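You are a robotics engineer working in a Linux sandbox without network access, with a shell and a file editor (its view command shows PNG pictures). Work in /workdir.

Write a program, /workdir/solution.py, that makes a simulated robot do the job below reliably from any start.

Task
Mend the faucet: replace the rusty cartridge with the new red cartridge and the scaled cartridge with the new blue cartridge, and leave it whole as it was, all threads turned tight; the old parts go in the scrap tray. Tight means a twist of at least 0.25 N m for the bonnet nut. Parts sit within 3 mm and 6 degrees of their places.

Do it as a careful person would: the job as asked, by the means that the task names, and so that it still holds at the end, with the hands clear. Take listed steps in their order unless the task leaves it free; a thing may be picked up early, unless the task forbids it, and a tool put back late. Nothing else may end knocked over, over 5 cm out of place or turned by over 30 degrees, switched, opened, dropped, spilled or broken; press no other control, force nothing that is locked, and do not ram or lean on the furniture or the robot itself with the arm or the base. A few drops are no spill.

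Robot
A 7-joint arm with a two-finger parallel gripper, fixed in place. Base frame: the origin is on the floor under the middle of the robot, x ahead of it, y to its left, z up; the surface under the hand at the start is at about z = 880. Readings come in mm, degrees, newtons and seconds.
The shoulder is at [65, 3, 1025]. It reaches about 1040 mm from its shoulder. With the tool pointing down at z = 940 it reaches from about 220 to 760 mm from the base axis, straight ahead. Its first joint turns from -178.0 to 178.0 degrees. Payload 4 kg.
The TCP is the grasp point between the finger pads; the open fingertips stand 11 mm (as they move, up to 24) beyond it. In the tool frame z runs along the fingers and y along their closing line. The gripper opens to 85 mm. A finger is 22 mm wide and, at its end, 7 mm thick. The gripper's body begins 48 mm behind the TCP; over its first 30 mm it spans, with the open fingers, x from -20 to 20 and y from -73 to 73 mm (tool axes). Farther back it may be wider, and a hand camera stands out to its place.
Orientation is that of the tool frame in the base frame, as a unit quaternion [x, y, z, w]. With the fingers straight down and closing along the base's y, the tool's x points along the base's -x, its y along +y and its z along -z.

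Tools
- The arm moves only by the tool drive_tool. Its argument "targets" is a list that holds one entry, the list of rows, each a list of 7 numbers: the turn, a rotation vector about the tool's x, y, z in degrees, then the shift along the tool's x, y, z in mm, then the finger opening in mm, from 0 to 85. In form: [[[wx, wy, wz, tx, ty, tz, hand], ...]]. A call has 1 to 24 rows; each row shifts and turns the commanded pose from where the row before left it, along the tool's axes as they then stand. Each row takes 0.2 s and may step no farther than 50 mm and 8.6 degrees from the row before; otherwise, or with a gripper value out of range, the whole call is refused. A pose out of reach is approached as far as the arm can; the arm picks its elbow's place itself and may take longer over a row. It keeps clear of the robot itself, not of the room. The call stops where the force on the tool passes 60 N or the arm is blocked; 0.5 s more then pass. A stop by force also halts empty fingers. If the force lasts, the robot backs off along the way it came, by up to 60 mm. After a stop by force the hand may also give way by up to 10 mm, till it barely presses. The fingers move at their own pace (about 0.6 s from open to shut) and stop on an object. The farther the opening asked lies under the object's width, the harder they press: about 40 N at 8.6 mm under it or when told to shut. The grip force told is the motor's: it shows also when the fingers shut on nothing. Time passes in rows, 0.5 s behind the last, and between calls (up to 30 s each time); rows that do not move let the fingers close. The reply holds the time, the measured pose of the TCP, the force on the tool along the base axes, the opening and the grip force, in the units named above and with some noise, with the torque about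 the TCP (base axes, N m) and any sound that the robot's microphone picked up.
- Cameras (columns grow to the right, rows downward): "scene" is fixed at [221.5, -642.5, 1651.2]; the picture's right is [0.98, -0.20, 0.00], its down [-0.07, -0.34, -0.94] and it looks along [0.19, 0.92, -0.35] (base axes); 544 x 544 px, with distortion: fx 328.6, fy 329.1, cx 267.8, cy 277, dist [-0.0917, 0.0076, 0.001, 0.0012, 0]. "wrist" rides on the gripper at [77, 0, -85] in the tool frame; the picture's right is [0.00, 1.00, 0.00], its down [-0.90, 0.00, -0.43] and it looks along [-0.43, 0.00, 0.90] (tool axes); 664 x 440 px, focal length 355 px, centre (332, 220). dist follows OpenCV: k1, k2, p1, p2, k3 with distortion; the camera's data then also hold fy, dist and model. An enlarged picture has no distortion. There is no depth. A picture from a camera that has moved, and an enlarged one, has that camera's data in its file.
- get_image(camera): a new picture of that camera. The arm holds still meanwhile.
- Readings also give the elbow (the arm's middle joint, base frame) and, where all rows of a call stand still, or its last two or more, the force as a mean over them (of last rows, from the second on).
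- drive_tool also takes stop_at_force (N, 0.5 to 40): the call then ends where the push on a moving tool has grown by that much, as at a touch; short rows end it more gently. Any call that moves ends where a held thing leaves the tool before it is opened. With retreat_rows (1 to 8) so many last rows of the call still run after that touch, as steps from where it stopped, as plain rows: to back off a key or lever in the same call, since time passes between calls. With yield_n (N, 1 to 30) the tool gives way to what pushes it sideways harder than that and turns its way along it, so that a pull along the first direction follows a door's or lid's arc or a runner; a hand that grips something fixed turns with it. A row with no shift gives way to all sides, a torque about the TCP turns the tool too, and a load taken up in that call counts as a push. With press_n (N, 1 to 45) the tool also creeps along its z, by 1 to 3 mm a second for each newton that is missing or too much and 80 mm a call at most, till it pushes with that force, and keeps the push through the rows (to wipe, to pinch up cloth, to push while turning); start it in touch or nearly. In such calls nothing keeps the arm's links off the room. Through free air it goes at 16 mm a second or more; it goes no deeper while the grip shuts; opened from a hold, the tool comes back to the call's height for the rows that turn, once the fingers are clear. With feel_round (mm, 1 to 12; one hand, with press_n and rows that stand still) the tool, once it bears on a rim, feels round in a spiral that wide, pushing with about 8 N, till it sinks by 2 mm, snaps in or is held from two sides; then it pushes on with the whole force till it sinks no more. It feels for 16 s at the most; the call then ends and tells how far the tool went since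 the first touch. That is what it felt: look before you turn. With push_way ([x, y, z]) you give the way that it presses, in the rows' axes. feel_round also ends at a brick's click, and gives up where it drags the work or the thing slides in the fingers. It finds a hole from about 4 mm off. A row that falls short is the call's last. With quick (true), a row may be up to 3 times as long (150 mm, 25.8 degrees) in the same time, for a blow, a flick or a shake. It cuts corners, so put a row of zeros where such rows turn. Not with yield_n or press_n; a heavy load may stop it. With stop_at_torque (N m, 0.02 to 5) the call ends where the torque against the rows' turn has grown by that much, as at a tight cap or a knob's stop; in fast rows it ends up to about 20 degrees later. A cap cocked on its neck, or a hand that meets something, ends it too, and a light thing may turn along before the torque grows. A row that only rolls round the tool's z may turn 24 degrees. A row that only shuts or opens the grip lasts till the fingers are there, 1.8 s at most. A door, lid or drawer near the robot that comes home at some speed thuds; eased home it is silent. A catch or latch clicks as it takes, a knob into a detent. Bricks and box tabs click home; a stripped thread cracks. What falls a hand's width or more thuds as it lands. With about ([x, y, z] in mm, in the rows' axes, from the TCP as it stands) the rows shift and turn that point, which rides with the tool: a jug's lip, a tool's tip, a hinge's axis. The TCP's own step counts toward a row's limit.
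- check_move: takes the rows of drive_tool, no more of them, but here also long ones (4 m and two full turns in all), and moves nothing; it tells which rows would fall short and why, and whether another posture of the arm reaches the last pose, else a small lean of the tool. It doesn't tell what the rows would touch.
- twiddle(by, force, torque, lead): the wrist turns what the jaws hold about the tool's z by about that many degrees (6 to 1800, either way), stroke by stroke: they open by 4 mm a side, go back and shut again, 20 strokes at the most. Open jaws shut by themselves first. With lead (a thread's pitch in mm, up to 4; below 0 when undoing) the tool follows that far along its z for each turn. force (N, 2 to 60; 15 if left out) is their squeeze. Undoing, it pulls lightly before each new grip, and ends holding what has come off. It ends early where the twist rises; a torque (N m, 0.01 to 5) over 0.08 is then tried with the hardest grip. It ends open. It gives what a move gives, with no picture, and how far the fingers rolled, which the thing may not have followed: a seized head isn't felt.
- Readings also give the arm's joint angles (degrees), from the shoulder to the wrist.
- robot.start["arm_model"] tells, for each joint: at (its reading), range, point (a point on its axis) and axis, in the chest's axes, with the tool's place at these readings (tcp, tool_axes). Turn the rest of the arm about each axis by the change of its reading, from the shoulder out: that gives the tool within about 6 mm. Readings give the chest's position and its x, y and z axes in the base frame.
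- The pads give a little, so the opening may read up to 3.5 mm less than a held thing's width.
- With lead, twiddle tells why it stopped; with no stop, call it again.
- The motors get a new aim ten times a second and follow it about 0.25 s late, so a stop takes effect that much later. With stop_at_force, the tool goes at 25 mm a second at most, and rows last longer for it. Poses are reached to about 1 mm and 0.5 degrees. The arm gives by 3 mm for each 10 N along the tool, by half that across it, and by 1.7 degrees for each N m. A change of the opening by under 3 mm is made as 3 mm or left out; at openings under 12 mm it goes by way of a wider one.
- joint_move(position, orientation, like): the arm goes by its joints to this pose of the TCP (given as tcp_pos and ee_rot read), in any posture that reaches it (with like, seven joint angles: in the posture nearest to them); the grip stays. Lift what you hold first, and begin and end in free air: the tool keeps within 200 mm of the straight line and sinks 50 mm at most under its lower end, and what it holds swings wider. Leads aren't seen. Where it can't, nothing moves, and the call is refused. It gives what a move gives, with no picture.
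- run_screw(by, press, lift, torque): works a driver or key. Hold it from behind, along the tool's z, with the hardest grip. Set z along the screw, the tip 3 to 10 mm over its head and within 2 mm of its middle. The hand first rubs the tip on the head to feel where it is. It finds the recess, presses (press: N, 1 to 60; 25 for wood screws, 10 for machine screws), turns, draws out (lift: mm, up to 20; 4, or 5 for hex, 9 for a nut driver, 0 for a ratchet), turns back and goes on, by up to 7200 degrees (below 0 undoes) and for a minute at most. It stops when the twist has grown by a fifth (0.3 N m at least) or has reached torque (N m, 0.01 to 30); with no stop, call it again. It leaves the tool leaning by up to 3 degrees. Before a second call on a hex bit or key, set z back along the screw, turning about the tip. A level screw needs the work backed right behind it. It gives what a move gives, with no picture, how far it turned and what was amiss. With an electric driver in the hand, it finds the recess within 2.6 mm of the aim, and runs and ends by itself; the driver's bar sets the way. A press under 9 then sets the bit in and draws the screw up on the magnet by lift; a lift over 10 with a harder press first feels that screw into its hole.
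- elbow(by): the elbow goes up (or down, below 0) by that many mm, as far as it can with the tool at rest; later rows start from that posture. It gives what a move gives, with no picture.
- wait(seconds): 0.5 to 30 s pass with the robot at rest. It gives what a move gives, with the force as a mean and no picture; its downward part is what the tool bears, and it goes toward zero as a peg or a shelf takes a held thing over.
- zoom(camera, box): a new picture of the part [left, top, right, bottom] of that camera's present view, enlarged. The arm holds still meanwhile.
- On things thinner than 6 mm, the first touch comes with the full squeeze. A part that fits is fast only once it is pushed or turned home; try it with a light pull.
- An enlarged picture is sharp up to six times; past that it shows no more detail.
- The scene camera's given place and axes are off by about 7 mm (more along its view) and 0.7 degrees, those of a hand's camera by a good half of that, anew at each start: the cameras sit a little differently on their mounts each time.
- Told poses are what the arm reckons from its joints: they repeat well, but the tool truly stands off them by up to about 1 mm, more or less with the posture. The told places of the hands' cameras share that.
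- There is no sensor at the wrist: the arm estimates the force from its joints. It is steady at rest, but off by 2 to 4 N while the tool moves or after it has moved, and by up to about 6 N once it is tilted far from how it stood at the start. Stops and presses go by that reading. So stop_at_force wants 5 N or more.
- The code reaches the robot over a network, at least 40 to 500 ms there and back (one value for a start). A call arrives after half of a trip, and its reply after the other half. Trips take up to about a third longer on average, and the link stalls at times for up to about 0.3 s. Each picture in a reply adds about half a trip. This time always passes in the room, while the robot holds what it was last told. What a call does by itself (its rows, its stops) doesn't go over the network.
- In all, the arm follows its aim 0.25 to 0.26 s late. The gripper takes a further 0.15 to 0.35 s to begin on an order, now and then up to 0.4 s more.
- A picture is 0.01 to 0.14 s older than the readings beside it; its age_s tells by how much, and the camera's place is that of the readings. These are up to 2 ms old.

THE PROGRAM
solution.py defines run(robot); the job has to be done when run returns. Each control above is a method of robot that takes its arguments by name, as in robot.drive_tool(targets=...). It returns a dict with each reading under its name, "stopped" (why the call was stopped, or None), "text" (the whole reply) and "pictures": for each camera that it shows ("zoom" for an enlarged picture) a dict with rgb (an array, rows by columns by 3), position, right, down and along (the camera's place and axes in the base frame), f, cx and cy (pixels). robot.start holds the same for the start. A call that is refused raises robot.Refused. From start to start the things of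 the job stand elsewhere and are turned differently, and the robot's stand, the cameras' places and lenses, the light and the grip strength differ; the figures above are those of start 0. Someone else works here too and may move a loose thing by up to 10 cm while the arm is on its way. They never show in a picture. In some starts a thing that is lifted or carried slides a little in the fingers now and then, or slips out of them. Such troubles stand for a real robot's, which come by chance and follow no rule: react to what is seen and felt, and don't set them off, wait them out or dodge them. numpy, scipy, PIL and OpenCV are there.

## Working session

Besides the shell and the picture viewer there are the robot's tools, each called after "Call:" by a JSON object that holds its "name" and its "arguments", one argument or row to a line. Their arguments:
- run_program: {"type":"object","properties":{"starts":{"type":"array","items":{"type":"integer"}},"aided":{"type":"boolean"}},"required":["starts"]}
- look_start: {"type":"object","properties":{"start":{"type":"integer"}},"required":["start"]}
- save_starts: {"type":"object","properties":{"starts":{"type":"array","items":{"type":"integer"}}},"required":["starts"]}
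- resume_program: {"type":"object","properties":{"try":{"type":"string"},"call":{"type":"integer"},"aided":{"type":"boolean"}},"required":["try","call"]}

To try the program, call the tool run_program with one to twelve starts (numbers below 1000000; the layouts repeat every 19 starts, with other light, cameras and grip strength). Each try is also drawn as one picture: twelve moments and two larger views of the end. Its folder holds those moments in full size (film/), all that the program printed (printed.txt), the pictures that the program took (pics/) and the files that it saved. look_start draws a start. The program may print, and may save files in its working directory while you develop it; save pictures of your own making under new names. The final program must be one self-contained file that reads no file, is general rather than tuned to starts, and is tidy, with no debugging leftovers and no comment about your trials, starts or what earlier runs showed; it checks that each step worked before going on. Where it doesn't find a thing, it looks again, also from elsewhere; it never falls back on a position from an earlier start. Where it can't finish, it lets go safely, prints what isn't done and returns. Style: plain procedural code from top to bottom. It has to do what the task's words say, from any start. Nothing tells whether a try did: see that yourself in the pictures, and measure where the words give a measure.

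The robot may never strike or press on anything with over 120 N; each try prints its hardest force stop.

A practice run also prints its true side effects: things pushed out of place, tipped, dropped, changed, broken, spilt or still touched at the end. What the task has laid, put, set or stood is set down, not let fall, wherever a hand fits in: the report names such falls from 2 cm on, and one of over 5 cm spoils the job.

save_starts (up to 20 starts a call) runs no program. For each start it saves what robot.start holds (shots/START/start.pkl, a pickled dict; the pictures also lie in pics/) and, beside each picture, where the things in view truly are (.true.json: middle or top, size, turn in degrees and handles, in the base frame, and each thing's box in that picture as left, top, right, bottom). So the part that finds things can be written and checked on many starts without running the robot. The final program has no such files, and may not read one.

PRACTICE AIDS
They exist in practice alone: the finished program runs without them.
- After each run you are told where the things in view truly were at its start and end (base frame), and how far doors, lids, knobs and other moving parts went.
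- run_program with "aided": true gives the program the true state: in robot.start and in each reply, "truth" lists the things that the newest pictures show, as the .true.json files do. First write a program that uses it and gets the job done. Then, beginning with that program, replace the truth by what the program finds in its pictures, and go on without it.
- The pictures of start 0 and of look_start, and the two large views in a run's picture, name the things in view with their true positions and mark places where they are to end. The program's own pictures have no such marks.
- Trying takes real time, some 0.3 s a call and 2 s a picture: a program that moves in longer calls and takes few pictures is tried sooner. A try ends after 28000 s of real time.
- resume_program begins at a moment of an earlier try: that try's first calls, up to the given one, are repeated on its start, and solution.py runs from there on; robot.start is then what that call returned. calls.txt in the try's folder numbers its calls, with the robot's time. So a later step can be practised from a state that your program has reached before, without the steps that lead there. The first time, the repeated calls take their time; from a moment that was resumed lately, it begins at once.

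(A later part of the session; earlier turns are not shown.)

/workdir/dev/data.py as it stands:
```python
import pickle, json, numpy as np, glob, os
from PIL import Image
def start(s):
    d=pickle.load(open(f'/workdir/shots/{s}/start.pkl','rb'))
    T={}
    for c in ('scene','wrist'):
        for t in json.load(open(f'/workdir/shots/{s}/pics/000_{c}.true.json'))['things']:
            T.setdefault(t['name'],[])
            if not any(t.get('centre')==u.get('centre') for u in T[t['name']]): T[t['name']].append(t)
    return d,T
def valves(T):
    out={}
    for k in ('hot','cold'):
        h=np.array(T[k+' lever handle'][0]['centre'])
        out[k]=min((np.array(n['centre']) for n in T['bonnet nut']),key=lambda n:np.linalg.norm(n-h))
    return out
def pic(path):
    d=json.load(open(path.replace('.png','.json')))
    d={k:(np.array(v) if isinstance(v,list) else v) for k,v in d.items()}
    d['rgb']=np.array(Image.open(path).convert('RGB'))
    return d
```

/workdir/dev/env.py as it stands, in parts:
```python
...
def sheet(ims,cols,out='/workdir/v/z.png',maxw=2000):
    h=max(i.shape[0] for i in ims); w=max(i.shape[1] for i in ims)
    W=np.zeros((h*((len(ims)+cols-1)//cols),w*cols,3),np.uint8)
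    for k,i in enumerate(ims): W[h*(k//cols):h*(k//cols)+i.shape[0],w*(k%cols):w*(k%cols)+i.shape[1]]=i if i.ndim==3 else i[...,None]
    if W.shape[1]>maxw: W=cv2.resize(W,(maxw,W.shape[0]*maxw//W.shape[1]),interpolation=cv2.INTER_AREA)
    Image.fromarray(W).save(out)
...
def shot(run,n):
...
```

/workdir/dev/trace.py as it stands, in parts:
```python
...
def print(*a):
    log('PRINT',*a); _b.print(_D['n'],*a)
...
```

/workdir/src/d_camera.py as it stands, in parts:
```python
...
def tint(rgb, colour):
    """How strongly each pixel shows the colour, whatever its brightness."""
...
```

```bash
cd /workdir; cat src/f_faucet.py src/g_find.py
```

```text
# ---------------------------------------------------------------- finding the faucet

def guess_faucet(view):
    """Places of the red and the blue cap in a far view: a valve's spacing apart, on a dark stand."""
    z = S['bench'] + CAP_HEIGHT
    spots = {}
    for colour in ('red', 'blue'):
        shade = tint(view['rgb'], colour)
        around = cv2.medianBlur(np.clip(shade * 100 + 100, 0, 255).astype(np.uint8), 21) / np.float32(100) - 1
        pixels, heights = peaks(cv2.GaussianBlur(shade, (0, 0), 1.2) - around, 0.2, 400)
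        spots[colour] = [(point, min(height, 0.6)) for point, height in zip(on_plane(view, pixels, z), heights)
                         if apart(point, SHOULDER) < 800][:40]
    light = cv2.GaussianBlur(view['rgb'][..., 0].astype(np.float32), (0, 0), 0.7)
    guesses = []
    for hot, redness in spots['red']:
        for cold, blueness in spots['blue']:
            error = apart(hot, cold) - VALVE_SPACING
            if abs(error) > 25:
                continue
            line = at_height((hot + cold) / 2, S['bench']) + np.linspace(-120, 120, 25)[:, None] * unit(hot - cold)
            near = np.cross(UP, unit(hot - cold))
            near *= np.sign(near @ (view['p'] - hot))
            wall = project(view, np.stack([line + 38 * near + height * UP for height in (15, 25, 35)]))
            bench = project(view, np.stack([line + out * near for out in (70, 85)]))
            if in_picture(view, wall).all():
                dark = 1 - np.median(sample(light, wall)) / max(np.median(sample(light, bench)), 1)
                score = np.sqrt(redness * blueness) * np.exp(-(error / 16) ** 2 / 2) * max(dark, 0) ** 2
                guesses.append((score, hot, cold))
    return [guess[1:] for guess in sorted(guesses, key=lambda guess: -guess[0]) if guess[0] > 0.08]


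def find_disc(view, near, radius, colour, reach):
    """Middle of the level coloured disc of this radius that lies within reach of a point, or None."""
    pitch = 0.25 if reach < 20 else 0.5
    grid = level_grid(near, reach + 2 * radius, pitch)
    shade = cv2.GaussianBlur(sample(tint(view['rgb'], colour), project(view, grid)), (0, 0), 0.4 / pitch)
    distance = np.linalg.norm(level_grid(np.zeros(3), radius + 4, pitch), axis=-1)
    inner, outer = distance < radius - 1, (distance > radius + 1) & (distance < radius + 4)
    kernel = (inner / inner.sum() - outer / outer.sum()).astype(np.float32)
    pixels, _ = peaks(cv2.filter2D(shade, -1, kernel), 0.15, 5, int(radius / pitch))
    for column, row in pixels:
        distance = np.linalg.norm(grid - grid[row, column], axis=-1)
        low = np.median(shade[(distance > radius + 1.5) & (distance < radius + 4)])
        high = np.median(shade[distance < radius - 1.5])
        weight = np.clip((shade - low) / max(high - low, 1e-3) * 2.5 - 0.75, 0, 1) * (distance < radius + 2.5)
        area = weight.sum() * pitch ** 2 / (np.pi * radius ** 2)
        if 0.75 < area < 1.3:
            middle = (grid * weight[..., None]).sum((0, 1)) / weight.sum()
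            rim = np.array([middle + (radius + 1) * heading(angle) for angle in range(0, 360, 45)])
            if apart(middle, near) < reach and in_picture(view, project(view, rim)).all():
                return middle
    return None


def new_part(name, shape, foot, axes, place, colour=None):
    part = {'name': name, 'shape': shape, 'foot': foot, 'axes': axes, 'place': place, 'colour': colour}
    S['parts'].append(part)
    return part


def build_faucet(hot, cold):
    """Set up the valves and their parts under these two caps."""
    S['parts'], S['valves'] = [], {}
    for side, colour, worn, cap, other in (('hot', 'red', 'rusty', hot, cold), ('cold', 'blue', 'scaled', cold, hot)):
        valve = S['valves'][side] = {'side': side, 'colour': colour}
        for key, name, shape in (('seat', f'{side} valve', SEAT), ('old', f'{worn} cartridge', CARTRIDGE),
                                 ('nut', f'{side} bonnet nut', NUT), ('handle', f'{side} handle', HANDLE)):
            foot = at_height(cap, S['bench'] + shape['seated'])
            valve[key] = new_part(name, shape, foot, turn(bearing(cap - other) * UP), side, colour)
        valve['new'] = new_part(f'{colour} cartridge', CARTRIDGE, None, np.eye(3), 'lost', colour)


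def cap_of(side):
    return at_height(S['valves'][side]['seat']['foot'], S['bench'] + CAP_HEIGHT)


def hover_over(hot, cold, yaw):
    """Go to a high place from which the wrist camera overlooks both valves."""
    p, R = cold + 0.3 * (hot - cold), hand_axes(yaw)
    swing_to(at_height(p, min(S['bench'] + 320, ceiling(p, R))), R)


def find_faucet():
    """Find both caps from afar, and make sure of them from above."""
    move(at_height(S['p'], max(S['p'][2], min(S['bench'] + 320, ceiling(S['p'], S['R'])))))
    for aside in (None, -35, 35, 0):
        if aside is not None:
            swing_to(at_height(SHOULDER + 300 * heading(aside), S['bench'] + 400), hand_axes(aside))
        for hot, cold in (guess_faucet(look_from_afar()) + guess_faucet(look()))[:3]:
            try:
                hover_over(hot, cold, bearing(hot - cold) - 90)
            except S['robot'].Refused:
                continue
            view = look()
            hot, cold = find_disc(view, hot, CAP_RADIUS, 'red', 60), find_disc(view, cold, CAP_RADIUS, 'blue', 60)
            if hot is not None and cold is not None and abs(apart(hot, cold) - VALVE_SPACING) < 20:
                return build_faucet(hot, cold)
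    raise Trouble('the faucet is not to be seen')


def sight_caps():
    """Pictures of the caps from many sides: which cap, the view, and its pixel."""
    line, near = faucet_line(), azimuth(cap_of('cold'))
    stops = [(S['p'], line + roll) for roll in (-90, 0, 90)]
    stops += [(cap_of('cold') + 105 * UP, near + roll) for roll in (120, 0, -120)]
    stops += [(cap_of('cold') + 32 * UP, near + roll) for roll in (-120, 0, 120)]
    stops += [(cap_of('hot') + 32 * UP, azimuth(cap_of('hot')) + roll) for roll in (120, 0, -120)]
    sightings = []
    for p, yaw in stops:
        travel(p, hand_axes(yaw))
        view = look()
        for index, side in enumerate(S['valves']):
            cap = find_disc(view, cap_of(side), CAP_RADIUS, S['valves'][side]['colour'], 25)
            if cap is not None:
                sightings.append((index, view, project(view, cap)))
    return sightings


def fit_mount(sightings):
    """Work out how the wrist camera truly sits, so that all sightings meet. Tells how well they do."""
    z = S['bench'] + CAP_HEIGHT
    views = [view for _, view, _ in sightings]
    told = np.linalg.lstsq(np.vstack([np.hstack([view['reading'][1], np.eye(3, 2)]) for view in views]),
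                           np.hstack([view['told'][0] - view['reading'][0] for view in views]))[0]
    S['eye'], S['eye_offset'] = told[:3], at_height(told[3:], 0)

    def misses(x):
        found = []
        for index, view, pixel in sightings:
            cap = at_height(x[6 + 2 * index:], z)
            miss = on_plane(on_hand(view, *hand_in(view), x[:6]), pixel, z) - cap
            found.extend(miss[:2] / (0.1 + np.linalg.norm(view['p'] - cap) / 800))
        return np.concatenate([found, x[:3] / 0.6, x[3:6] / 4])

    best = least_squares(misses, [*S['mount'], *cap_of('hot')[:2], *cap_of('cold')[:2]], loss='soft_l1')
    S['mount'] = best.x[:6]
    build_faucet(best.x[6:8] @ np.eye(2, 3), best.x[8:] @ np.eye(2, 3))
    return np.quantile(np.abs(best.fun), 0.85)


def measure_faucet():
    """Find the valves to a fraction of a millimetre, their height by touch."""
    for _ in range(3):
        find_faucet()
        sightings = sight_caps()
        if len(sightings) < 10 or fit_mount(sightings) > 4:
            continue
        cap = cap_of('hot')
        move(cap + 40 * UP)
        set_grip(0)
        missed = feel_to(cap + 12 * UP, force=6)
        touch = S['p'][2] - TIP
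        move(cap + 40 * UP)
        set_grip(85)
        if not missed:
            S['bench'] = touch - CAP_HEIGHT
            fit_mount(sightings)
            return
    raise Trouble('the valves cannot be measured')


# ---------------------------------------------------------------- finding the other things

def overviews(near):
    """Wide pictures of the bench round the faucet, first of the parts near a point."""
    places = [on_faucet(along, front) for along in (-180, 0, 190) for front in (-130, 85)]
    for place in [at_height(near, S['bench'])] + sorted(places, key=lambda place: apart(place, near)):
        try:
            view_from(place, 22, 320)
        except Trouble:
            continue
        yield look()


def in_tray(x, y, height=0.0):
    middle, yaw = S['tray']
    return at_height(middle, S['bench'] + height) + x * heading(yaw) + y * heading(yaw + 90)


def fit_tray(view):
    """Middle and direction of the yellow tray in this view, or None."""
    grid = level_grid(on_faucet(0, 0, TRAY_HEIGHT / 2), 440, 4)
    pixels = project(view, grid)
    yellow = np.where(sample(tint(view['rgb'], 'yellow'), pixels) > 0.5, 1, -1)
    yellow = (yellow * in_picture(view, pixels) * ((grid - view['p']) @ view['R'][:, 2] > 0)).astype(np.float32)
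    patch, best = level_grid(np.zeros(3), 120, 4), (0.0, None, None)
    for yaw in range(0, 180, 4):
        beyond = np.maximum(np.abs(patch @ heading(yaw)) - TRAY_HALF[0], np.abs(patch @ heading(yaw + 90)) - TRAY_HALF[1])
        inner, outer = beyond < 0, (beyond > 3) & (beyond < 20)
        score = cv2.filter2D(yellow, -1, (inner / inner.sum() - 0.5 * outer / outer.sum()).astype(np.float32))
        if score.max() > best[0]:
            best = (score.max(), grid.reshape(-1, 3)[score.argmax()], yaw)
    return best[1:] if best[0] > 1.1 else None


def find_tray():
    guess = S['tray'] or fit_tray(look_from_afar())
    for view in overviews(guess[0] if guess else S['p']):
        S['tray'] = fit_tray(view)
        if S['tray']:
            return
    raise Trouble('the scrap tray is not to be seen')


def middle_of(part):
    return part['foot'] + part['shape']['top'] / 2 * part['axes'][:, 2]


def parts_at(place):
    return [part for part in S['parts'] if part['place'] == place]


def beside(part):
    """The part, and all that shares its valve with it."""
    return parts_at(part['place']) if part['place'] in S['valves'] else [part]


def sight(part, reach):
    """Look for a standing part from here, within reach of its known place: its foot and axes, or None."""
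    shape = part['shape']
    if shape is CARTRIDGE and part['place'] in S['valves']:
        shape = {'drums': shape['drums'][1:], 'circles': shape['circles'][:1]}
    view = look_closely(middle_of(part), reach + (55 if shape is HANDLE else 32))
    share, foot, axes = fit_standing(view, shape, part['foot'], part['axes'], reach)
    return (foot, axes) if share > 0.4 else None


def find_cartridge(part, near):
    """Search the bench for a standing new cartridge."""
    for view in overviews(near):
        shade = cv2.GaussianBlur(tint(view['rgb'], part['colour']), (0, 0), 3)
        caps = project(view, [middle_of(valve['handle']) + 14 * UP for valve in S['valves'].values()])
        pixels = [pixel for pixel in peaks(shade, 0.45, 8, 25)[0] if np.linalg.norm(caps - pixel, axis=1).min() > 15]
        for point in on_plane(view, np.reshape(pixels, (-1, 2)), S['bench'] + 33):
            if apart(point, on_faucet(0, 0)) < 400 and distance_to(obstacles([part]), point) > 8:
                part['foot'] = at_height(point, S['bench'])
                found = sight(part, 14)
                if found:
                    part.update(foot=found[0], place='bench')
                    return
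    raise Trouble(f"the {part['name']} is not to be seen")


def find_ports(part):
    """Turn the cartridge's axes to its two dark ports, seen from the side."""
    angles, yaws = np.arange(0, 360, 2.0), ()
    ring = part['foot'] + 11.1 * heading(angles) + np.arange(11.5, 16)[:, None, None] * UP
    seen, brass = [], []
    for _ in range(3):
        view_from(part['foot'] + 14 * UP, 42, 250, yaws, [part])
        view = look_closely(part['foot'] + 14 * UP, 25)
        facing = np.abs(wrap(angles - bearing(view['p'] - part['foot']))) < 52
        facing &= in_sight(view, ring[0])
        r, g, b = sample(view['rgb'], project(view, ring[:, facing])).mean(0).T
        seen.extend(angles[facing])
        brass.extend((r - b) / (r + g + b + 30))
        unseen = np.setdiff1d(angles % 180, np.array(seen) % 180)
        if len(unseen) < 5:
            break
        gap = bearing(heading(2 * unseen).sum(0)) / 2
        yaws = (gap, gap + 180)
    spins = np.arange(0, 180, 0.5)
    inside = np.clip((23 - np.abs(wrap(np.array(seen) - spins[:, None], 180))) / 2, 0, 1)
    match = [-np.corrcoef(port, brass)[0, 1] if port.std() else 0 for port in inside]
    if max(match) < 0.6:
        raise Trouble(f"the ports of the {part['name']} do not show")
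    part['axes'] = turn(spins[np.argmax(match)] * UP)


def check_valve(side):
    """Make sure that the valve's top part is there, and follow the valve if it has shifted."""
    stack = parts_at(side)
    top = max(stack, key=lambda part: (part['shape']['seated'], part['shape']['top']))
    shifts, yaws = [], ()
    for _ in range(3):
        view_from(middle_of(top), 20, 150, yaws, stack)
        found = sight(top, 10)
        yaws = yaw_and_lean(S['R'])[0] + np.array([-120, 120])
        if found:
            top['axes'] = found[1]
            shifts.append(found[0] - top['foot'])
            if np.linalg.norm(shifts[-1]) < 0.9:
                return
        if len(shifts) == 2:
            for part in stack:
                part['foot'] = part['foot'] + np.mean(shifts, 0)
            return
    raise Trouble(f"the {top['name']} is not to be seen on the {side} valve")


def locate(part):
    """Find exactly where a part stands now."""
    if part['place'] in S['valves']:
        return check_valve(part['place'])
    if part['place'] == 'lost':
        raise Trouble(f"the {part['name']} is lost")
    view_from(middle_of(part), 20, 190, without=[part])
    found = sight(part, 14)
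    if not found and part['shape'] is CARTRIDGE and part['place'] == 'bench':
        find_cartridge(part, part['foot'])
        view_from(middle_of(part), 20, 190, without=[part])
        found = sight(part, 14)
    if not found:
        raise Trouble(f"the {part['name']} is not where it was")
    part['foot'], part['axes'] = found


def bare_room(view, grid, pitch):
    """How far each point of a level grid lies from all in the picture that is not smooth bench."""
    light = cv2.GaussianBlur(np.sqrt(view['rgb'].astype(np.float32) + 8), (0, 0), 1.2)
    slope = np.hypot(cv2.Sobel(light, -1, 1, 0), cv2.Sobel(light, -1, 0, 1)).max(-1) / 8
    _, patches, stats, _ = cv2.connectedComponentsWithStats((slope > 0.28).astype(np.uint8))
    rough = (patches > 0) & (stats[patches, cv2.CC_STAT_AREA] > 60)
    rough |= (light.max(-1) < 7.5) | (tint(view['rgb'], 'yellow') > 0.5)
    pixels = project(view, grid)
    bare = in_picture(view, pixels) & (sample(rough.astype(np.float32), pixels) < 0.1)
    return pitch * cv2.distanceTransform(np.pad(bare, 1).astype(np.uint8), cv2.DIST_L2, 5)[1:-1, 1:-1]


def parking_goals(part, near):
    """Feet and spins for standing a part on bare bench behind the faucet."""
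    middle = on_faucet(0, -125)
    spots = np.array([on_faucet(along, front) for along in range(-170, 171, 10) for front in range(-170, -89, 10)])
    view_from(middle + 0.4 * ((near - middle) @ heading(faucet_line())) * heading(faucet_line()),
              24, 340, [faucet_line() + 90])
    room_map = bare_room(look(), level_grid(middle, 280, 2), 2)
    free = sample(room_map, (spots - middle)[:, :2] / 2 + 140)
    blocks = obstacles([part])
    cost = [apart(spot, near) - 4 * min(bare, 55) - 2 * min(distance_to(blocks, spot + 20 * UP), 65)
            if bare > 36 and apart(spot, SHOULDER) < 620 else np.inf for spot, bare in zip(spots, free)]
    goals = []
    for index in np.argsort(cost)[:12]:
        for spin in range(0, 360, 15) if np.isfinite(cost[index]) else ():
            tip = spots[index] + 55 * heading(spin)
            if part['shape'] is not HANDLE or sample(room_map, (tip - middle)[:2] / 2 + 140) > 18:
                goals.append((spots[index], spin))
    if not goals:
        raise Trouble(f"there is no room on the bench for the {part['name']}")
    return goals


def tray_goals(part):
    """Feet and spins for standing a part in the tray, clear of the walls and of what is in it."""
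    spots = [in_tray(x, y, TRAY_FLOOR) for x in (-18, 0, 18) for y in (-36, 0, 36)]
    spots = [spot for spot in spots if all(apart(spot, other['foot']) > 50 for other in parts_at('tray') if other is not part)]
    return [(spot, spin) for spot in sorted(spots, key=lambda spot: apart(spot, SHOULDER)) for spin in range(0, 360, 20)]


def valve_goals(part, side):
    """Feet and spins for a part on its valve: the lever outward, the ports across the faucet, the nut on its thread."""
    shape, line = part['shape'], faucet_line()
    foot = at_height(S['valves'][side]['seat']['foot'], S['bench'] + shape['seated'])
    if shape is HANDLE:
        return [(foot, line if side == 'hot' else line + 180)]
    if shape is CARTRIDGE:
        return [(foot, line + 92), (foot, line - 88)]
    return [(foot + THREAD_LENGTH * UP, spin) for spin in range(0, 360, 15)]
```

```bash
cd /workdir; cat src/h_carry.py src/i_screw.py src/z_run.py; cat dev/trace.py dev/lg.sh dev/env.py; ls runs; ls runs/022_start0 | head -20
```

```text
# ---------------------------------------------------------------- picking up and putting down

def clear_height(place, without=None):
    """The height at which a fingertip or a foot passes over this place."""
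    if place in S['valves']:
        return 14 + max(part['foot'][2] + part['shape']['top'] for part in parts_at(place) if part is not without)
    return S['bench'] + 14 + (TRAY_HEIGHT if place == 'tray' else 0)


def effort(p, R):
    return abs(last_joint(p, R) - last_joint(S['p'], S['R']))


def best_placing(part, hold, place, goals):
    """How to stand a part that is held like this at one of the goals: room, hand pose, and the goal."""
    blocks = obstacles([part] + (parts_at(place) if place in S['valves'] else []))
    points, options = hand_points(part['shape']['open']), []
    lift = (clear_height(place, part) - goals[0][0][2]) * UP
    for foot, spin in goals:
        R = turn(spin * UP) @ hold[1].T
        p = foot - R @ hold[0]
        if reachable(p + lift, R):
            options.append((apart(foot, goals[0][0]) + 0.2 * effort(p, R), p, R, (foot, spin)))
    best = (-np.inf, None, None, None)
    for _, p, R, goal in sorted(options, key=lambda option: option[0])[:80]:
        best = max(best, (room(blocks, points, [(p, R), (p + lift, R)]), p, R, goal), key=lambda option: option[0])
        if best[0] > 12:
            break
    return best


def best_grasp(part, place, goals):
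    """The plainest hand pose that takes a standing part with room to spare, both here and at the goal."""
    shape, blocks = part['shape'], obstacles(beside(part))
    points, options = hand_points(shape['open']), []
    p = part['foot'] + shape['grip'] * UP
    above = at_height(p, max(clear_height(part['place']), part['foot'][2] + shape['top'] + 14) + TIP)
    for pitch in (0, 12, -12, 24, -24) if shape is CARTRIDGE else (0,):
        for twist in (0, 180, 15, -15, 165, -165) if shape is HANDLE else range(0, 360, 10):
            R = hand_axes(bearing(part['axes'][:, 0]) + twist) @ turn([0, pitch, 0])
            askew = 10 * abs(wrap(twist, 180)) if shape is HANDLE else 0
            if reachable(above, R):
                options.append((30 * abs(pitch) + askew + effort(p, R), R))
    best = (-np.inf, None)
    for _, R in sorted(options, key=lambda option: option[0]):
        spare = room(blocks, points, [(p, R), ((p + above) / 2, R), (above, R)])
        if spare > best[0]:
            spare = min(spare, best_placing(part, (R.T @ (part['foot'] - p), R.T @ part['axes']), place, goals)[0])
            best = max(best, (spare, R), key=lambda option: option[0])
        if best[0] > 10:
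            break
    if best[0] < 2:
        raise Trouble(f"the hand has no room to take the {part['name']}")
    return p, best[1], above - p


def pick_up(part, place, goals):
    """Take a standing part, in a way that suits the goal, and lift it clear."""
    shape, source = part['shape'], part['place']
    p, R, lift = best_grasp(part, place, goals)
    S['grip'] = shape['open']
    travel(p + lift, R)
    found = sight(part, 6)
    if not found or (source in S['valves'] and apart(found[0], part['foot']) > 2):
        raise Trouble(f"the {part['name']} has moved")
    if source not in S['valves']:
        p = p + found[0] - part['foot']
        part['foot'], part['axes'] = found
    settle(p + lift, R)
    if not feel_to(p, R):
        move(p + lift, R)
        raise Trouble(f"the fingers met something on their way round the {part['name']}")
    settle(p, R)
    if abs(set_grip(0) - shape['width']) > 4:
        set_grip(shape['open'])
        move(p + lift, R)
        raise Trouble(f"the fingers missed the {part['name']}")
    part['hold'] = ((part['foot'] - S['p']) @ S['R'] * [1, 0, 1], S['R'].T @ part['axes'])
    check_hold(part)
    clear = S['p'] + (clear_height(source, part) - part['foot'][2]) * UP
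    S['held'], part['place'] = part, 'hand'
    if shape is NUT and not feel_to(S['p'] + 8 * UP, R, force=10):
        S['held'], part['place'] = None, source
        move(p, R)
        set_grip(shape['open'])
        turn_nut(source, 360)
        raise Trouble(f"the {part['name']} is still on its thread")
    move(clear, R, step=5)


def check_hold(part):
    """See how the part now sits between the fingers."""
    shape, (offset, axes) = part['shape'], part['hold']
    view = look_closely(S['p'] + S['R'] @ (offset + shape['top'] / 2 * axes[:, 2]), 68 if shape is HANDLE else 36)
    p, R = S['p'], S['R']
    foot, axes = p + R @ offset, R @ axes
    shifts, turns = R.T[[0, 2]], [R[:, 1], axes[:, 2]] if shape is HANDLE else [R[:, 1]]
    share, foot, axes = fit_finely(view, shape, foot, axes, shifts, turns)
    return share, (foot - p) @ R, R.T @ axes


def let_go(part, place, goal):
    part.update(place=place, foot=goal[0], axes=turn(goal[1] * UP))
    S['held'] = None
    set_grip(part['shape']['open'])
    move(at_height(S['p'], max(clear_height(place), goal[0][2] + part['shape']['top'] + 14) + TIP))


def put_down(part, place, goals):
    """Carry the held part to one of the goals, and lower it by touch."""
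    shape, checked = part['shape'], False
    lift = (clear_height(place) - goals[0][0][2]) * UP
    while True:
        spare, p, R, goal = best_placing(part, part['hold'], place, goals)
        if spare < 1:
            raise Trouble(f"the hand has no room to put the {part['name']} down")
        travel(p + lift, R)
        if checked:
            break
        check_hold(part)
        goals, checked = sorted(goals, key=lambda other: apart(other[0], goal[0])), True
    settle(p + lift, R)
    feel_to(p - 5 * UP, R)
    if S['p'][2] - p[2] > 4 and place in S['valves']:
        drive([[0] * 6] * 2, press_n=12, feel_round=3, push_way=[float(x) for x in -S['R'][2]])
    if S['p'][2] - p[2] > 4:
        move(p + lift, R)
        raise Trouble(f"the {part['name']} met something on its way down")
    if place in S['valves'] and shape is not NUT:
        press_home(part)
    let_go(part, place, goal)


def press_home(part):
    """Push the held part straight down: a cartridge lightly, a handle till it snaps."""
    for force in (20, 32, 45) if part['shape'] is HANDLE else (15,):
        reply = drive([[0] * 6] * 10, press_n=force, push_way=[float(x) for x in -S['R'][2]])
        if 'snap' in reply['text']:
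            break
    move(S['p'] + 0.3 * UP * max(S['force'][2] - 3, 0))


def bring(part, place):
    """Take a part to the bench, the tray or a valve, and see that it is there."""
    for _ in range(5):
        try:
            if not S['held']:
                if place == 'bench':
                    goals = parking_goals(part, part['foot'])
                elif place == 'tray':
                    find_tray()
                    goals = tray_goals(part)
                locate(part)
                if place in S['valves']:
                    goals = valve_goals(part, place)
                    if part['shape'] is CARTRIDGE:
                        find_ports(part)
                pick_up(part, place, goals)
            put_down(part, place, goals)
            locate(part)
            return
        except Trouble as trouble:
            print(f'Trying again: {trouble}.')
    raise Trouble(f"the {part['name']} could not be brought to the {place}")


# ---------------------------------------------------------------- turning the nuts

def free_sweep(side):
    """The first and last yaw of the widest roll that the open hand can make round this valve's nut."""
    p = at_height(S['valves'][side]['seat']['foot'], S['bench'] + NUT['seated'] + NUT['grip'])
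    blocks, points = obstacles(parts_at(side)), hand_points(NUT['open'])
    sweeps = [[]]
    for yaw in azimuth(p) + np.arange(5 - ROLL_RANGE, ROLL_RANGE, 5):
        if room(blocks, points, [(p, hand_axes(yaw))]) > 9:
            sweeps[-1].append(yaw)
        else:
            sweeps.append([])
    widest = max(sweeps, key=len)
    if len(widest) < 10:
        raise Trouble(f'the hand has no room to turn the {side} bonnet nut')
    return widest[0], widest[-1]


def turn_nut(side, angle):
    """Turn a nut stroke by stroke: undo it by this angle, or (below 0) do it up till it is tight. Tells if it is."""
    nut, way = S['valves'][side]['nut'], np.sign(angle)
    first, last = free_sweep(side)[::int(way)]
    seated = S['bench'] + NUT['seated']
    S['grip'] = NUT['open']
    if apart(S['p'], nut['foot']) > 3:
        travel(at_height(nut['foot'], clear_height(side) + TIP), hand_axes(first))
    move(at_height(nut['foot'], S['p'][2]), hand_axes(first))
    if not feel_to(nut['foot'] + NUT['grip'] * UP):
        move(at_height(S['p'], clear_height(side) + TIP))
        raise Trouble(f"the fingers met something on their way round the {nut['name']}")
    turned, stops = 0.0, 0
    while turned < abs(angle) - 5 and stops < 2:
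        settle(nut['foot'] + NUT['grip'] * UP, hand_axes(first))
        if abs(set_grip(0) - NUT['width']) > 4:
            break
        if way > 0:
            stroke, stopped = roll(min(last - first, angle - turned), 14, THREAD_PITCH)
        else:
            drive([[0, 0, 0, 0, 0, 1.0]])
            stroke, stopped = roll(last - first, 10 if turned + first - last < 750 else 3.4, THREAD_PITCH,
                                   stop_at_torque=TIGHT_TORQUE)
        turned += stroke
        stops = (stops + 1 if stroke < 25 else 1) if stopped else 0
        height = nut['foot'][2] + way * stroke / 360 * THREAD_PITCH
        nut['foot'] = at_height(nut['foot'], np.clip(height, seated, seated + THREAD_LENGTH))
        set_grip(NUT['open'])
        if turned < abs(angle) - 5 and stops < 2:
            roll(-way * max(stroke, 1), 22)
    move(at_height(S['p'], clear_height(side) + TIP))
    if stops == 2:
        nut['foot'] = at_height(nut['foot'], seated)
    return stops == 2 and turned > 600


# ---------------------------------------------------------------- the job

def mend(side):
    valve = S['valves'][side]
    bring(valve['handle'], 'bench')
    check_valve(side)
    turn_nut(side, 1100)
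    bring(valve['nut'], 'bench')
    bring(valve['old'], 'tray')
    bring(valve['new'], side)
    bring(valve['nut'], side)
    if not turn_nut(side, -1800):
        raise Trouble(f'the {side} bonnet nut did not come tight')
    check_valve(side)
    bring(valve['handle'], side)


def run(robot):
    S.update(robot=robot, mount=np.zeros(6), bench=880.0, grip=85, held=None, tray=None)
    note(robot.start)
    lens = view_of(robot.start['pictures']['wrist'])
    S.update(lens=lens, eye=(lens['p'] - S['p']) @ S['R'], eye_axes=S['R'].T @ lens['R'], eye_offset=np.zeros(3))
    try:
        measure_faucet()
        find_tray()
        for valve in S['valves'].values():
            find_cartridge(valve['new'], on_faucet(-180, -40))
        for side in S['valves']:
            mend(side)
        print('Both cartridges are replaced and the faucet is whole again.')
    except Trouble as trouble:
        print(f'Not finished: {trouble}.')
    move(at_height(S['p'], min(S['p'][2] + 60, ceiling(S['p'], S['R']))))


# ======== development tracing
import builtins as _b, pickle as _pk, time as _tm, re as _re, traceback as _tb
np.set_printoptions(precision=2,suppress=True,linewidth=220)
_D={'n':0,'truth':None,'clock':0,'depth':0,'meta':{},'snap':{}}
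def log(*a):
    with open('log.txt','a') as f: _b.print('%4d %5.0f '%(_D['n'],_D['clock'])+'  '*_D['depth'],*a,file=f)
def print(*a):
    log('PRINT',*a); _b.print(_D['n'],*a)
class _Proxy:
    def __init__(s,r): s._r=r; s.start=r.start; s.Refused=r.Refused
    def __getattr__(s,name):
        def call(**k):
            if 'lens' in S: _D['snap'][_D['n']]=_pk.dumps({k:(dict(v,rgb=None,edges=None) if k=='lens' else v) for k,v in S.items() if k!='robot'})
            _D['n']+=1
            r=getattr(s._r,name)(**k)
            if r.get('truth') is not None and r.get('pictures'): _D['truth']=r['truth']
            if 'clock' in r: _D['clock']=r['clock']
            _D['last']=r
            heard=_re.findall(r'heard.*',r['text'])
            if name in('zoom','get_image'):
                h=S.get('held')
                _D['meta'][_D['n']]=dict(eye=S['eye'],eye_axes=S['eye_axes'],eye_offset=S['eye_offset'],p=S['p'],R=S['R'],width=S['width'],mount=S['mount'],bench=S['bench'],truth=r.get('truth'),held=h and dict(h),parts=[dict(q) for q in S.get('parts',[])])
            elif r['stopped'] or heard or 'short' in r['text'] or k.get('press_n'):
                log('>',name,{a:b for a,b in k.items() if a not in('targets','push_way')},'stop:',(r['stopped'] or '')[:70],heard,np.array(r['tcp_pos']),'F',np.array(r['force']),'Tz',r['wrist_torque'][2],'w',r['grip_width'], r['text'][:150].replace('\n',' | ') if 'short' in r['text'] or k.get('feel_round') else '')
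            return r
        return call
def _truth(part):
    T=_D['truth'] or []
    n=part['name']; key='bonnet nut' if 'nut' in n else n.replace('handle','lever handle')
    c=[t for t in T if t['name']==key and 'centre' in t]
    if not c: return None
    ref=S['p'] if part['place']=='hand' or part['foot'] is None else part['foot']
    return min(c,key=lambda t:np.linalg.norm(np.array(t['centre'])-ref))
def _ts(t): return '-' if t is None else 'T%s yaw%s tilt%s z%s'%(t['centre'],t['yaw'],t['tilt'],t['foot_top_z'])
def _fmt(x):
    if isinstance(x,dict): return x.get('name','{}')
    if isinstance(x,(list,tuple)): return '[%d]'%len(x) if len(x)>4 else '('+' '.join(_fmt(y) for y in x)+')'
    if isinstance(x,np.ndarray): return str(x) if x.ndim==1 else ('ax%.1f/%.1f'%(bearing(x[:,0]),np.degrees(np.arccos(min(1,abs(x[2,2]))))) if x.shape==(3,3) else 'arr')
    if isinstance(x,float): return '%.2f'%x
    return str(x)
def _trace(name,enter=False,extra=None):
    if name not in globals(): return
    f=globals()[name]
    def g(*a,**k):
        if enter: log(name,*map(_fmt,a)); _D['depth']+=1
        t=_tm.process_time()
        try: r=f(*a,**k)
        except Exception as e:
            if enter: _D['depth']-=1
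            log('!!',name,repr(e)); raise
        if enter: _D['depth']-=1
        if not enter or r is not None or extra: log(name,*([] if enter else map(_fmt,a)),'->',_fmt(r),extra(a,r) if extra else '',('cpu%.1f'%(_tm.process_time()-t) if _tm.process_time()-t>1.5 and not enter else ''))
        return r
    globals()[name]=g
for _n in ('bring','pick_up','put_down','turn_nut','check_valve','find_cartridge','parking_goals','measure_faucet','recover','search','stand_up'): _trace(_n,True)
for _n in ('fit_standing','fit_tray','best_grasp','free_sweep','roll'): _trace(_n)
_trace('fit_mount',extra=lambda a,r:'eye %s off %s mount %s bench %.2f %s %s'%(S['eye'],S['eye_offset'],S['mount'],S['bench'],cap_of('hot'),cap_of('cold')))
_trace('sight',extra=lambda a,r:_ts(_truth(a[0])))
_trace('find_ports',extra=lambda a,r:'spin %.1f %s'%(bearing(a[0]['axes'][:,0]),_ts(_truth(a[0]))))
_trace('check_hold',extra=lambda a,r:'hold %s pitch %.1f | p %s %s %s'%(a[0]['hold'][0],np.degrees(np.arcsin(a[0]['hold'][1][0,2])),S['p'],_fmt(S['R']),_ts(_truth(a[0]))))
_trace('feel_to',extra=lambda a,r:'at %s F %s'%(S['p'],S['force']))
_trace('travel',extra=lambda a,r:'err %.1f j %s drift %.0f'%(np.linalg.norm(S['p']-a[0]),S['joints'].round(),wrap(S['joints'][6]-last_joint(S['p'],S['R']))))
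_run=run
def run(robot):
    try: _run(_Proxy(robot))
    except Exception: log(_tb.format_exc()); raise
    finally:
        log('END cpu %.0f'%_tm.process_time())
        _pk.dump(_D['meta'],open('meta.pkl','wb')); _pk.dump(_D['snap'],open('snap.pkl','wb'))
def restore(robot,run,n):
    S.update(_pk.loads(_pk.load(open(f'/workdir/runs/{run}/snap.pkl','rb'))[n])); S['robot']=robot; _D['n']=n
    S['lens']['rgb']=np.zeros((440,664,3),np.uint8); S['lens'].pop('edges',0)
    for q in S['parts']: q['shape']={26:NUT if 'grip' in q['shape'] else SEAT,69:CARTRIDGE,28.5:HANDLE}[q['shape']['top']]

#!/bin/bash
# compact log
grep -vE "^.{11} *(travel|fit_standing|best_grasp|parking_goals|free_sweep|check_valve|put_down|pick_up)|force on the tool changed" /workdir/runs/$1/log.txt | sed -E 's/ +/ /g; s/drive_tool//; s/ax0.0\/0.0//g; s/cartridge/cart/g; s/bonnet //g' | cut -c1-${2:-200}
import sys,glob,pickle,json; sys.path.insert(0,'/workdir/dev')
from PIL import Image
import data
exec(''.join(open(f).read() for f in sorted(glob.glob('/workdir/src/[a-y]_*.py'))))
np.set_printoptions(precision=2,suppress=True,linewidth=200)
M0=np.array([-0.22+0.08,-0.17-0.08,-0.69,0.48,-0.83,-0.58])
S.update(mount=M0,bench=880.0,held=None,tray=None,grip=85,width=85,p=np.zeros(3),R=np.eye(3))
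def sheet(ims,cols,out='/workdir/v/z.png',maxw=2000):
    h=max(i.shape[0] for i in ims); w=max(i.shape[1] for i in ims)
    W=np.zeros((h*((len(ims)+cols-1)//cols),w*cols,3),np.uint8)
    for k,i in enumerate(ims): W[h*(k//cols):h*(k//cols)+i.shape[0],w*(k%cols):w*(k%cols)+i.shape[1]]=i if i.ndim==3 else i[...,None]
    if W.shape[1]>maxw: W=cv2.resize(W,(maxw,W.shape[0]*maxw//W.shape[1]),interpolation=cv2.INTER_AREA)
    Image.fromarray(W).save(out)
def draw(v,shape,foot,axes,im=None,col=(0,255,0),k=1):
    im=cv2.resize(v['rgb'],None,fx=k,fy=k,interpolation=cv2.INTER_CUBIC) if im is None else im
    pts,_=seen_outline(v,shape,foot,axes)
    for u in project(v,pts): cv2.circle(im,(int((u[0]+.5)*k*16-8),int((u[1]+.5)*k*16-8)),20,col,-1,cv2.LINE_AA,4)
    return im
def label(im,t): cv2.putText(im,t,(3,16),0,0.55,(0,0,0),3); cv2.putText(im,t,(3,16),0,0.55,(0,255,255),1); return im
import os
if os.path.exists('/workdir/v/z.png'): os.remove('/workdir/v/z.png')
def shot(run,n):
    "picture n of a traced run, with its state"
    M=pickle.load(open(f'/workdir/runs/{run}/meta.pkl','rb')); m=M[n]
    S.update(eye=m['eye'],eye_axes=m['eye_axes'],eye_offset=m['eye_offset'],mount=m['mount'],bench=m['bench'],p=m['p'],R=m['R'],width=m['width'],parts=m['parts'])
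    f=sorted(glob.glob(f'/workdir/runs/{run}/pics/*.png'),key=lambda f:int(os.path.basename(f).split('_')[0]))[-len(M):][list(M).index(n)]
    for q in m['parts']+([m['held']] if m['held'] else []):
        q['shape']={26:NUT if 'grip' in q['shape'] else SEAT,69:CARTRIDGE,28.5:HANDLE}[q['shape']['top']]
    v=view_of(data.pic(f)) if 'scene' in f else wrist_view(data.pic(f)); m['p'],m['R']=S['p'],S['R']
    return v,m
002_start15
002_start17
003_start0
004_start0
005_start0
006_start0
007_start0
008_start0
009_start0
010_start0
011_start0
012_start0
015_start0
015_start1
015_start17
015_start18
015_start2
015_start26
016_start0
017_start1
017_start17
017_start18
017_start2
017_start26
018_start22
019_start0
020_start0
020_start18
020_start2
021_start0
022_start0
022_start2
calls.txt
film
film.png
log.txt
meta.pkl
pics
printed.txt
snap.pkl
solution.py
```

```bash
cd /workdir; awk '$1>=505' runs/022_start0/log.txt | cut -c1-260 | head -50; sed -n '540,552p' runs/022_start0/calls.txt | cut -c1-300; grep -n "fit_tray" runs/022_start2/log.txt | cut -c1-150
```

```text
 507   771      travel [ 334.43  150.   1034.31] ax105.0/0.0 -> None err 0.2 j [-28.   7. -62. 105.   7.  72.  69.] drift -7 
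 508   771      fit_standing {} {} [327.85 174.66 944.  ] ax-180.0/0.0 10 -> (0.76 [327.98 174.24 944.  ] ax-180.0/0.0)  
 508   771      sight scaled cartridge 10 -> ([327.98 174.24 944.  ] ax-180.0/0.0) T[328.0, 175.0, 979.0] yaw-180.0 tilt0 z[944.0, 1013.0] 
 508   771    pick_up scaled cartridge tray [72]
 508   771      best_grasp scaled cartridge tray [72] -> ([ 327.85  174.66 1005.5 ] ax110.0/0.0 [ 0.   0.  45.5])  
 509   772      travel [ 327.85  174.66 1051.  ] ax110.0/0.0 -> None err 0.4 j [-25.   9. -66. 102.   9.  75.  67.] drift -10 
 510   772      fit_standing {} {} [327.85 174.66 944.  ] ax-180.0/0.0 6 -> (0.81 [328.04 173.96 944.  ] ax-180.0/0.0)  
 510   772      sight scaled cartridge 6 -> ([328.04 173.96 944.  ] ax-180.0/0.0) T[328.0, 175.0, 979.0] yaw-180.0 tilt0 z[944.0, 1013.0] 
 511   776      feel_to [ 327.85  174.66 1005.5 ] ax110.0/0.0 -> True at [ 327.8  174.6 1005.7] F [1.4 2.8 0.5] 
 514   778      check_hold scaled cartridge -> (0.50 [ 0.14  0.   63.29] ax-70.1/2.3) hold [-0.07  0.   61.8 ] pitch 0.1 | p [ 328.05  174.79 1005.58] ax110.0/0.1 T[328.0, 175.0, 979.0] yaw-180.0 tilt0 z[944.0, 1013.0] 
 515   781    put_down scaled cartridge tray [72]
 518   788      travel [698.75 195.83 985.8 ] ax89.9/0.1 -> None err 0.7 j [ 11.  61. -40.  22.  35. 101.  65.] drift -8 
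 519   788      check_hold scaled cartridge -> (0.67 [-0.61 -0.   60.51] ax-70.1/0.7) hold [-0.07  0.   61.8 ] pitch 0.1 | p [699.17 195.99 985.08] ax89.7/0.1 T[699.0, 196.0, 958.0] yaw160.0 tilt0 z[923.0, 993.0] 
 519   788      travel [698.75 195.83 985.8 ] ax89.9/0.1 -> None err 0.8 j [ 11.  61. -40.  22.  35. 101.  65.] drift -8 
 523   795      feel_to [698.75 195.83 940.8 ] ax89.9/0.1 -> True at [698.2 196.9 945.8] F [ 1.1 -1.   5.1] 
 528   801    travel [ 675.65  176.98 1007.81] ax90.5/15.0 -> None err 0.5 j [ -5.  44. -47.  62.  36.  71.  53.] drift -21 
 529   801    fit_standing {} {} [698.68 195.87 884.  ] ax160.0/0.0 14 -> (0.85 [698.18 196.34 884.  ] ax160.0/0.0)  
 529   801    sight scaled cartridge 14 -> ([698.18 196.34 884.  ] ax160.0/0.0) T[699.0, 197.0, 919.0] yaw160.0 tilt0 z[884.0, 953.0] 
 529   801  bring blue cartridge cold
 532   808    travel [ 290.55   68.12 1007.9 ] ax90.0/0.0 -> None err 0.4 j [-20.  -6. -32. 119.  -4.  67.  80.] drift 7 
 533   808    fit_standing {} {} [290.58  79.95 880.  ] ax0.0/0.0 14 -> (0.79 [290.41  79.78 880.  ] ax0.0/0.0)  
 533   808    sight blue cartridge 14 -> ([290.41  79.78 880.  ] ax0.0/0.0) T[291.0, 80.0, 915.0] yaw96.0 tilt0 z[880.0, 949.0] 
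 535   811    travel [245.15 158.11 994.65] ax120.0/0.0 -> None err 0.4 j [ -8.  -6. -43. 121.  -4.  64.  87.] drift 8 
 537   815    travel [377.78 103.22 994.65] ax15.0/0.0 -> None err 0.8 j [-15.  10. -38. 108.   6.  64. -10.] drift -7 
 538   815    find_ports blue cartridge -> None spin 4.5 T[291.0, 80.0, 915.0] yaw96.0 tilt0 z[880.0, 949.0] 
 538   815    pick_up blue cartridge cold (([327.85 174.66 944.  ] 92.04) ([327.85 174.66 944.  ] -87.96))
 538   815      best_grasp blue cartridge cold (([327.85 174.66 944.  ] 92.04) ([327.85 174.66 944.  ] -87.96)) -> ([290.41  79.78 941.5 ] ax14.5/0.0 [ 0.   0.  45.5])  
 539   816      travel [290.41  79.78 987.  ] ax14.5/0.0 -> None err 0.9 j [-20.  -5. -35. 122.  -3.  62.   0.] drift 5 
 540   816      fit_standing {} {} [290.41  79.78 880.  ] ax4.5/0.0 6 -> (0.74 [290.17  80.21 880.  ] ax4.5/0.0)  
 540   816      sight blue cartridge 6 -> ([290.17  80.21 880.  ] ax4.5/0.0) T[291.0, 80.0, 915.0] yaw96.0 tilt0 z[880.0, 949.0] 
 541   820      feel_to [290.17  80.21 941.5 ] ax14.5/0.0 -> True at [289.7  79.8 941. ] F [ 2.8  1.3 -0.7] 
 547   825      check_hold blue cartridge -> (0.73 [-0.43  0.   61.14] ax9.9/0.5) hold [ 0.09  0.   61.8 ] pitch 0.0 | p [290.5   80.12 941.69] ax14.4/0.2 T[291.0, 80.0, 915.0] yaw96.0 tilt0 z[880.0, 949.0] 
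 548   826    put_down blue cartridge cold (([327.85 174.66 944.  ] 92.04) ([327.85 174.66 944.  ] -87.96))
 549   828      > drive_tool {} stop: stopped in row 4: the held thing left the tool; the commanded pose is  [] [ 288.7   80.7 1039.4] F [2.4 1.  0.2] Tz -0.04 w 0.0 
 549   828      !! travel Trouble('the blue cartridge slipped out of the fingers')
 549   828    !! put_down Trouble('the blue cartridge slipped out of the fingers')
 549   828    PRINT Trying again: the blue cartridge slipped out of the fingers.
 549   828    PRINT Trying again: the blue cartridge is lost.
 549   828    PRINT Trying again: the blue cartridge is lost.
 549   828    PRINT Trying again: the blue cartridge is lost.
 549   828    PRINT Trying again: the blue cartridge is lost.
 549   828  !! bring Trouble('the blue cartridge could not be brought to the cold')
 549   828  PRINT Not finished: the blue cartridge could not be brought to the cold.
 550   829  END cpu 12
540 816.7 s zoom
541 820.0 s drive_tool
542 820.8 s drive_tool
543 821.7 s drive_tool
544 822.5 s drive_tool
545 823.8 s drive_tool
546 824.9 s drive_tool
547 825.0 s zoom
548 826.5 s drive_tool
549 827.8 s drive_tool
550 828.8 s drive_tool
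19:  48    71  fit_tray {} -> ([ 670.77 -305.5   895.  ] 148)  
21:  51    74  fit_tray {} -> ([ 674.77 -317.5   895.  ] 148)  
102: 166   246    fit_tray {} -> ([ 666.77 -321.5   895.  ] 148)  
298: 487   704    fit_tray {} -> None  
300: 490   707    fit_tray {} -> None  
302: 492   709    fit_tray {} -> None  
304: 494   712    fit_tray {} -> None  
306: 497   716    fit_tray {} -> None  
308: 500   720    fit_tray {} -> None  
310: 502   722    fit_tray {} -> None  
312: 503   722    fit_tray {} -> ([ 670.77 -305.5   895.  ] 148)  
314: 506   727    fit_tray {} -> None  
316: 508   729    fit_tray {} -> None  
318: 511   732    fit_tray {} -> None  
320: 514   736    fit_tray {} -> None  
322: 517   740    fit_tray {} -> None  
324: 520   743    fit_tray {} -> None  
326: 522   746    fit_tray {} -> None  
328: 523   746    fit_tray {} -> None  
330: 526   748    fit_tray {} -> None  
332: 528   750    fit_tray {} -> None  
334: 531   753    fit_tray {} -> None  
336: 533   756    fit_tray {} -> None  
338: 537   761    fit_tray {} -> None  
340: 539   764    fit_tray {} -> None  
342: 542   768    fit_tray {} -> None  
344: 543   768    fit_tray {} -> ([ 670.77 -305.5   895.  ] 148)  
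346: 545   770    fit_tray {} -> ([ 666.77 -313.5   895.  ] 148)  
```

View /workdir/runs/022_start0/film.png

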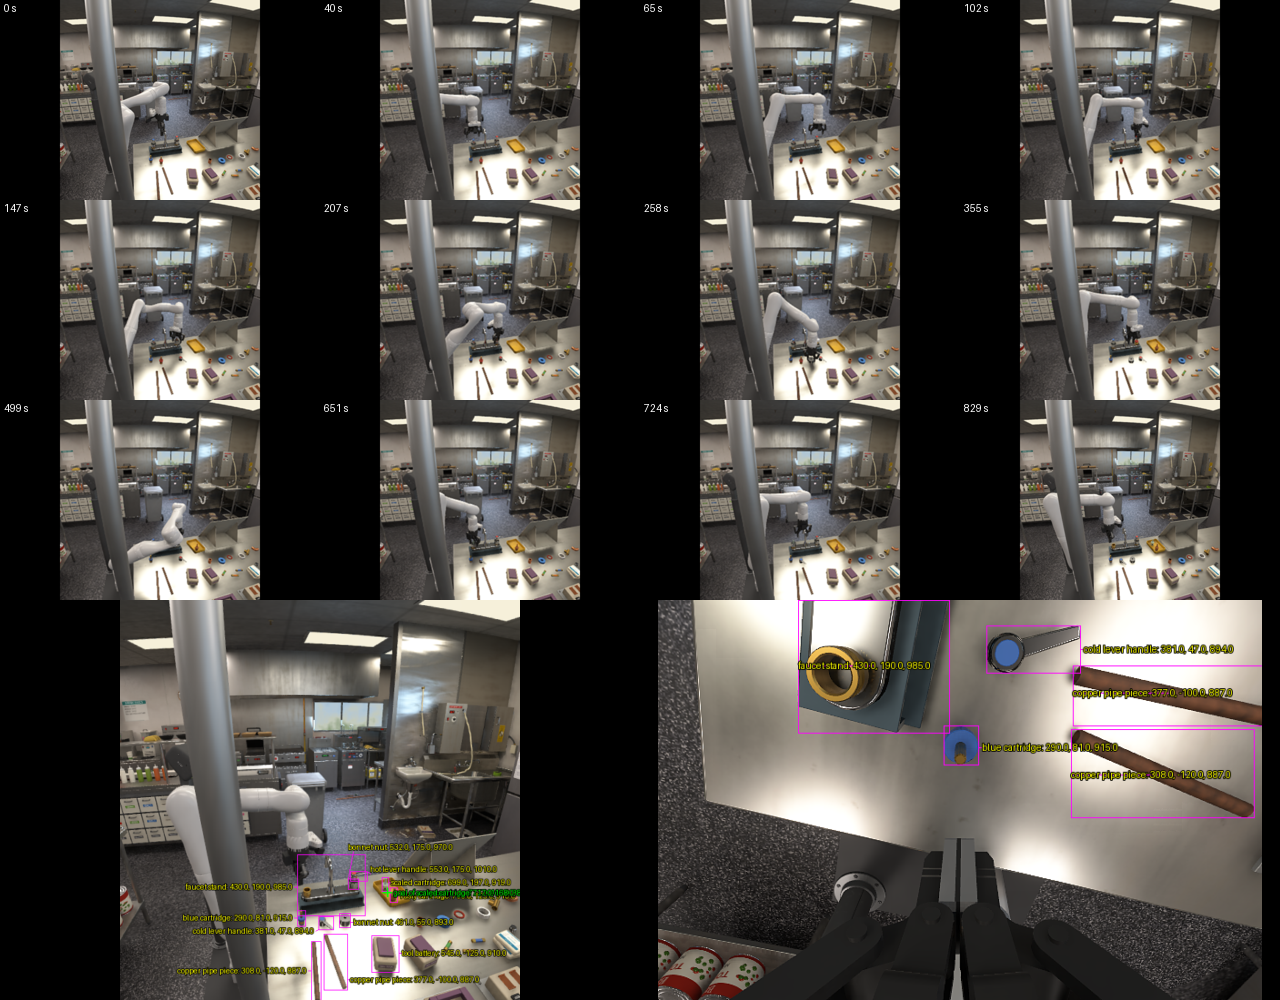

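```bash
cd /workdir; cat > /tmp/a.py <<'E'
exec(open('/workdir/dev/env.py').read())
ims=[]
for run,n in (('022_start2',51),('022_start2',166),('022_start2',487),('022_start2',545)):
    v,m=shot(run,n)
    t=tint(v['rgb'],'yellow')
    ims+= [v['rgb'], (np.clip(t,0,1)*255).astype(np.uint8)]
    print([ (q['name'],q['centre'],q['yaw'],q.get('size')) for q in m['truth'] if 'tray' in q['name']])
sheet(ims,4,maxw=1800)
E
python3 /tmp/a.py
```

```text
[('scrap tray', [665.0, -318.0, 895.0], 149.0, [110.0, 150.0, 30.0])]
[('scrap tray', [665.0, -318.0, 895.0], 149.0, [110.0, 150.0, 30.0])]
[('scrap tray', [665.0, -318.0, 895.0], 149.0, [110.0, 150.0, 30.0])]
[('scrap tray', [665.0, -318.0, 895.0], 149.0, [110.0, 150.0, 30.0])]
```

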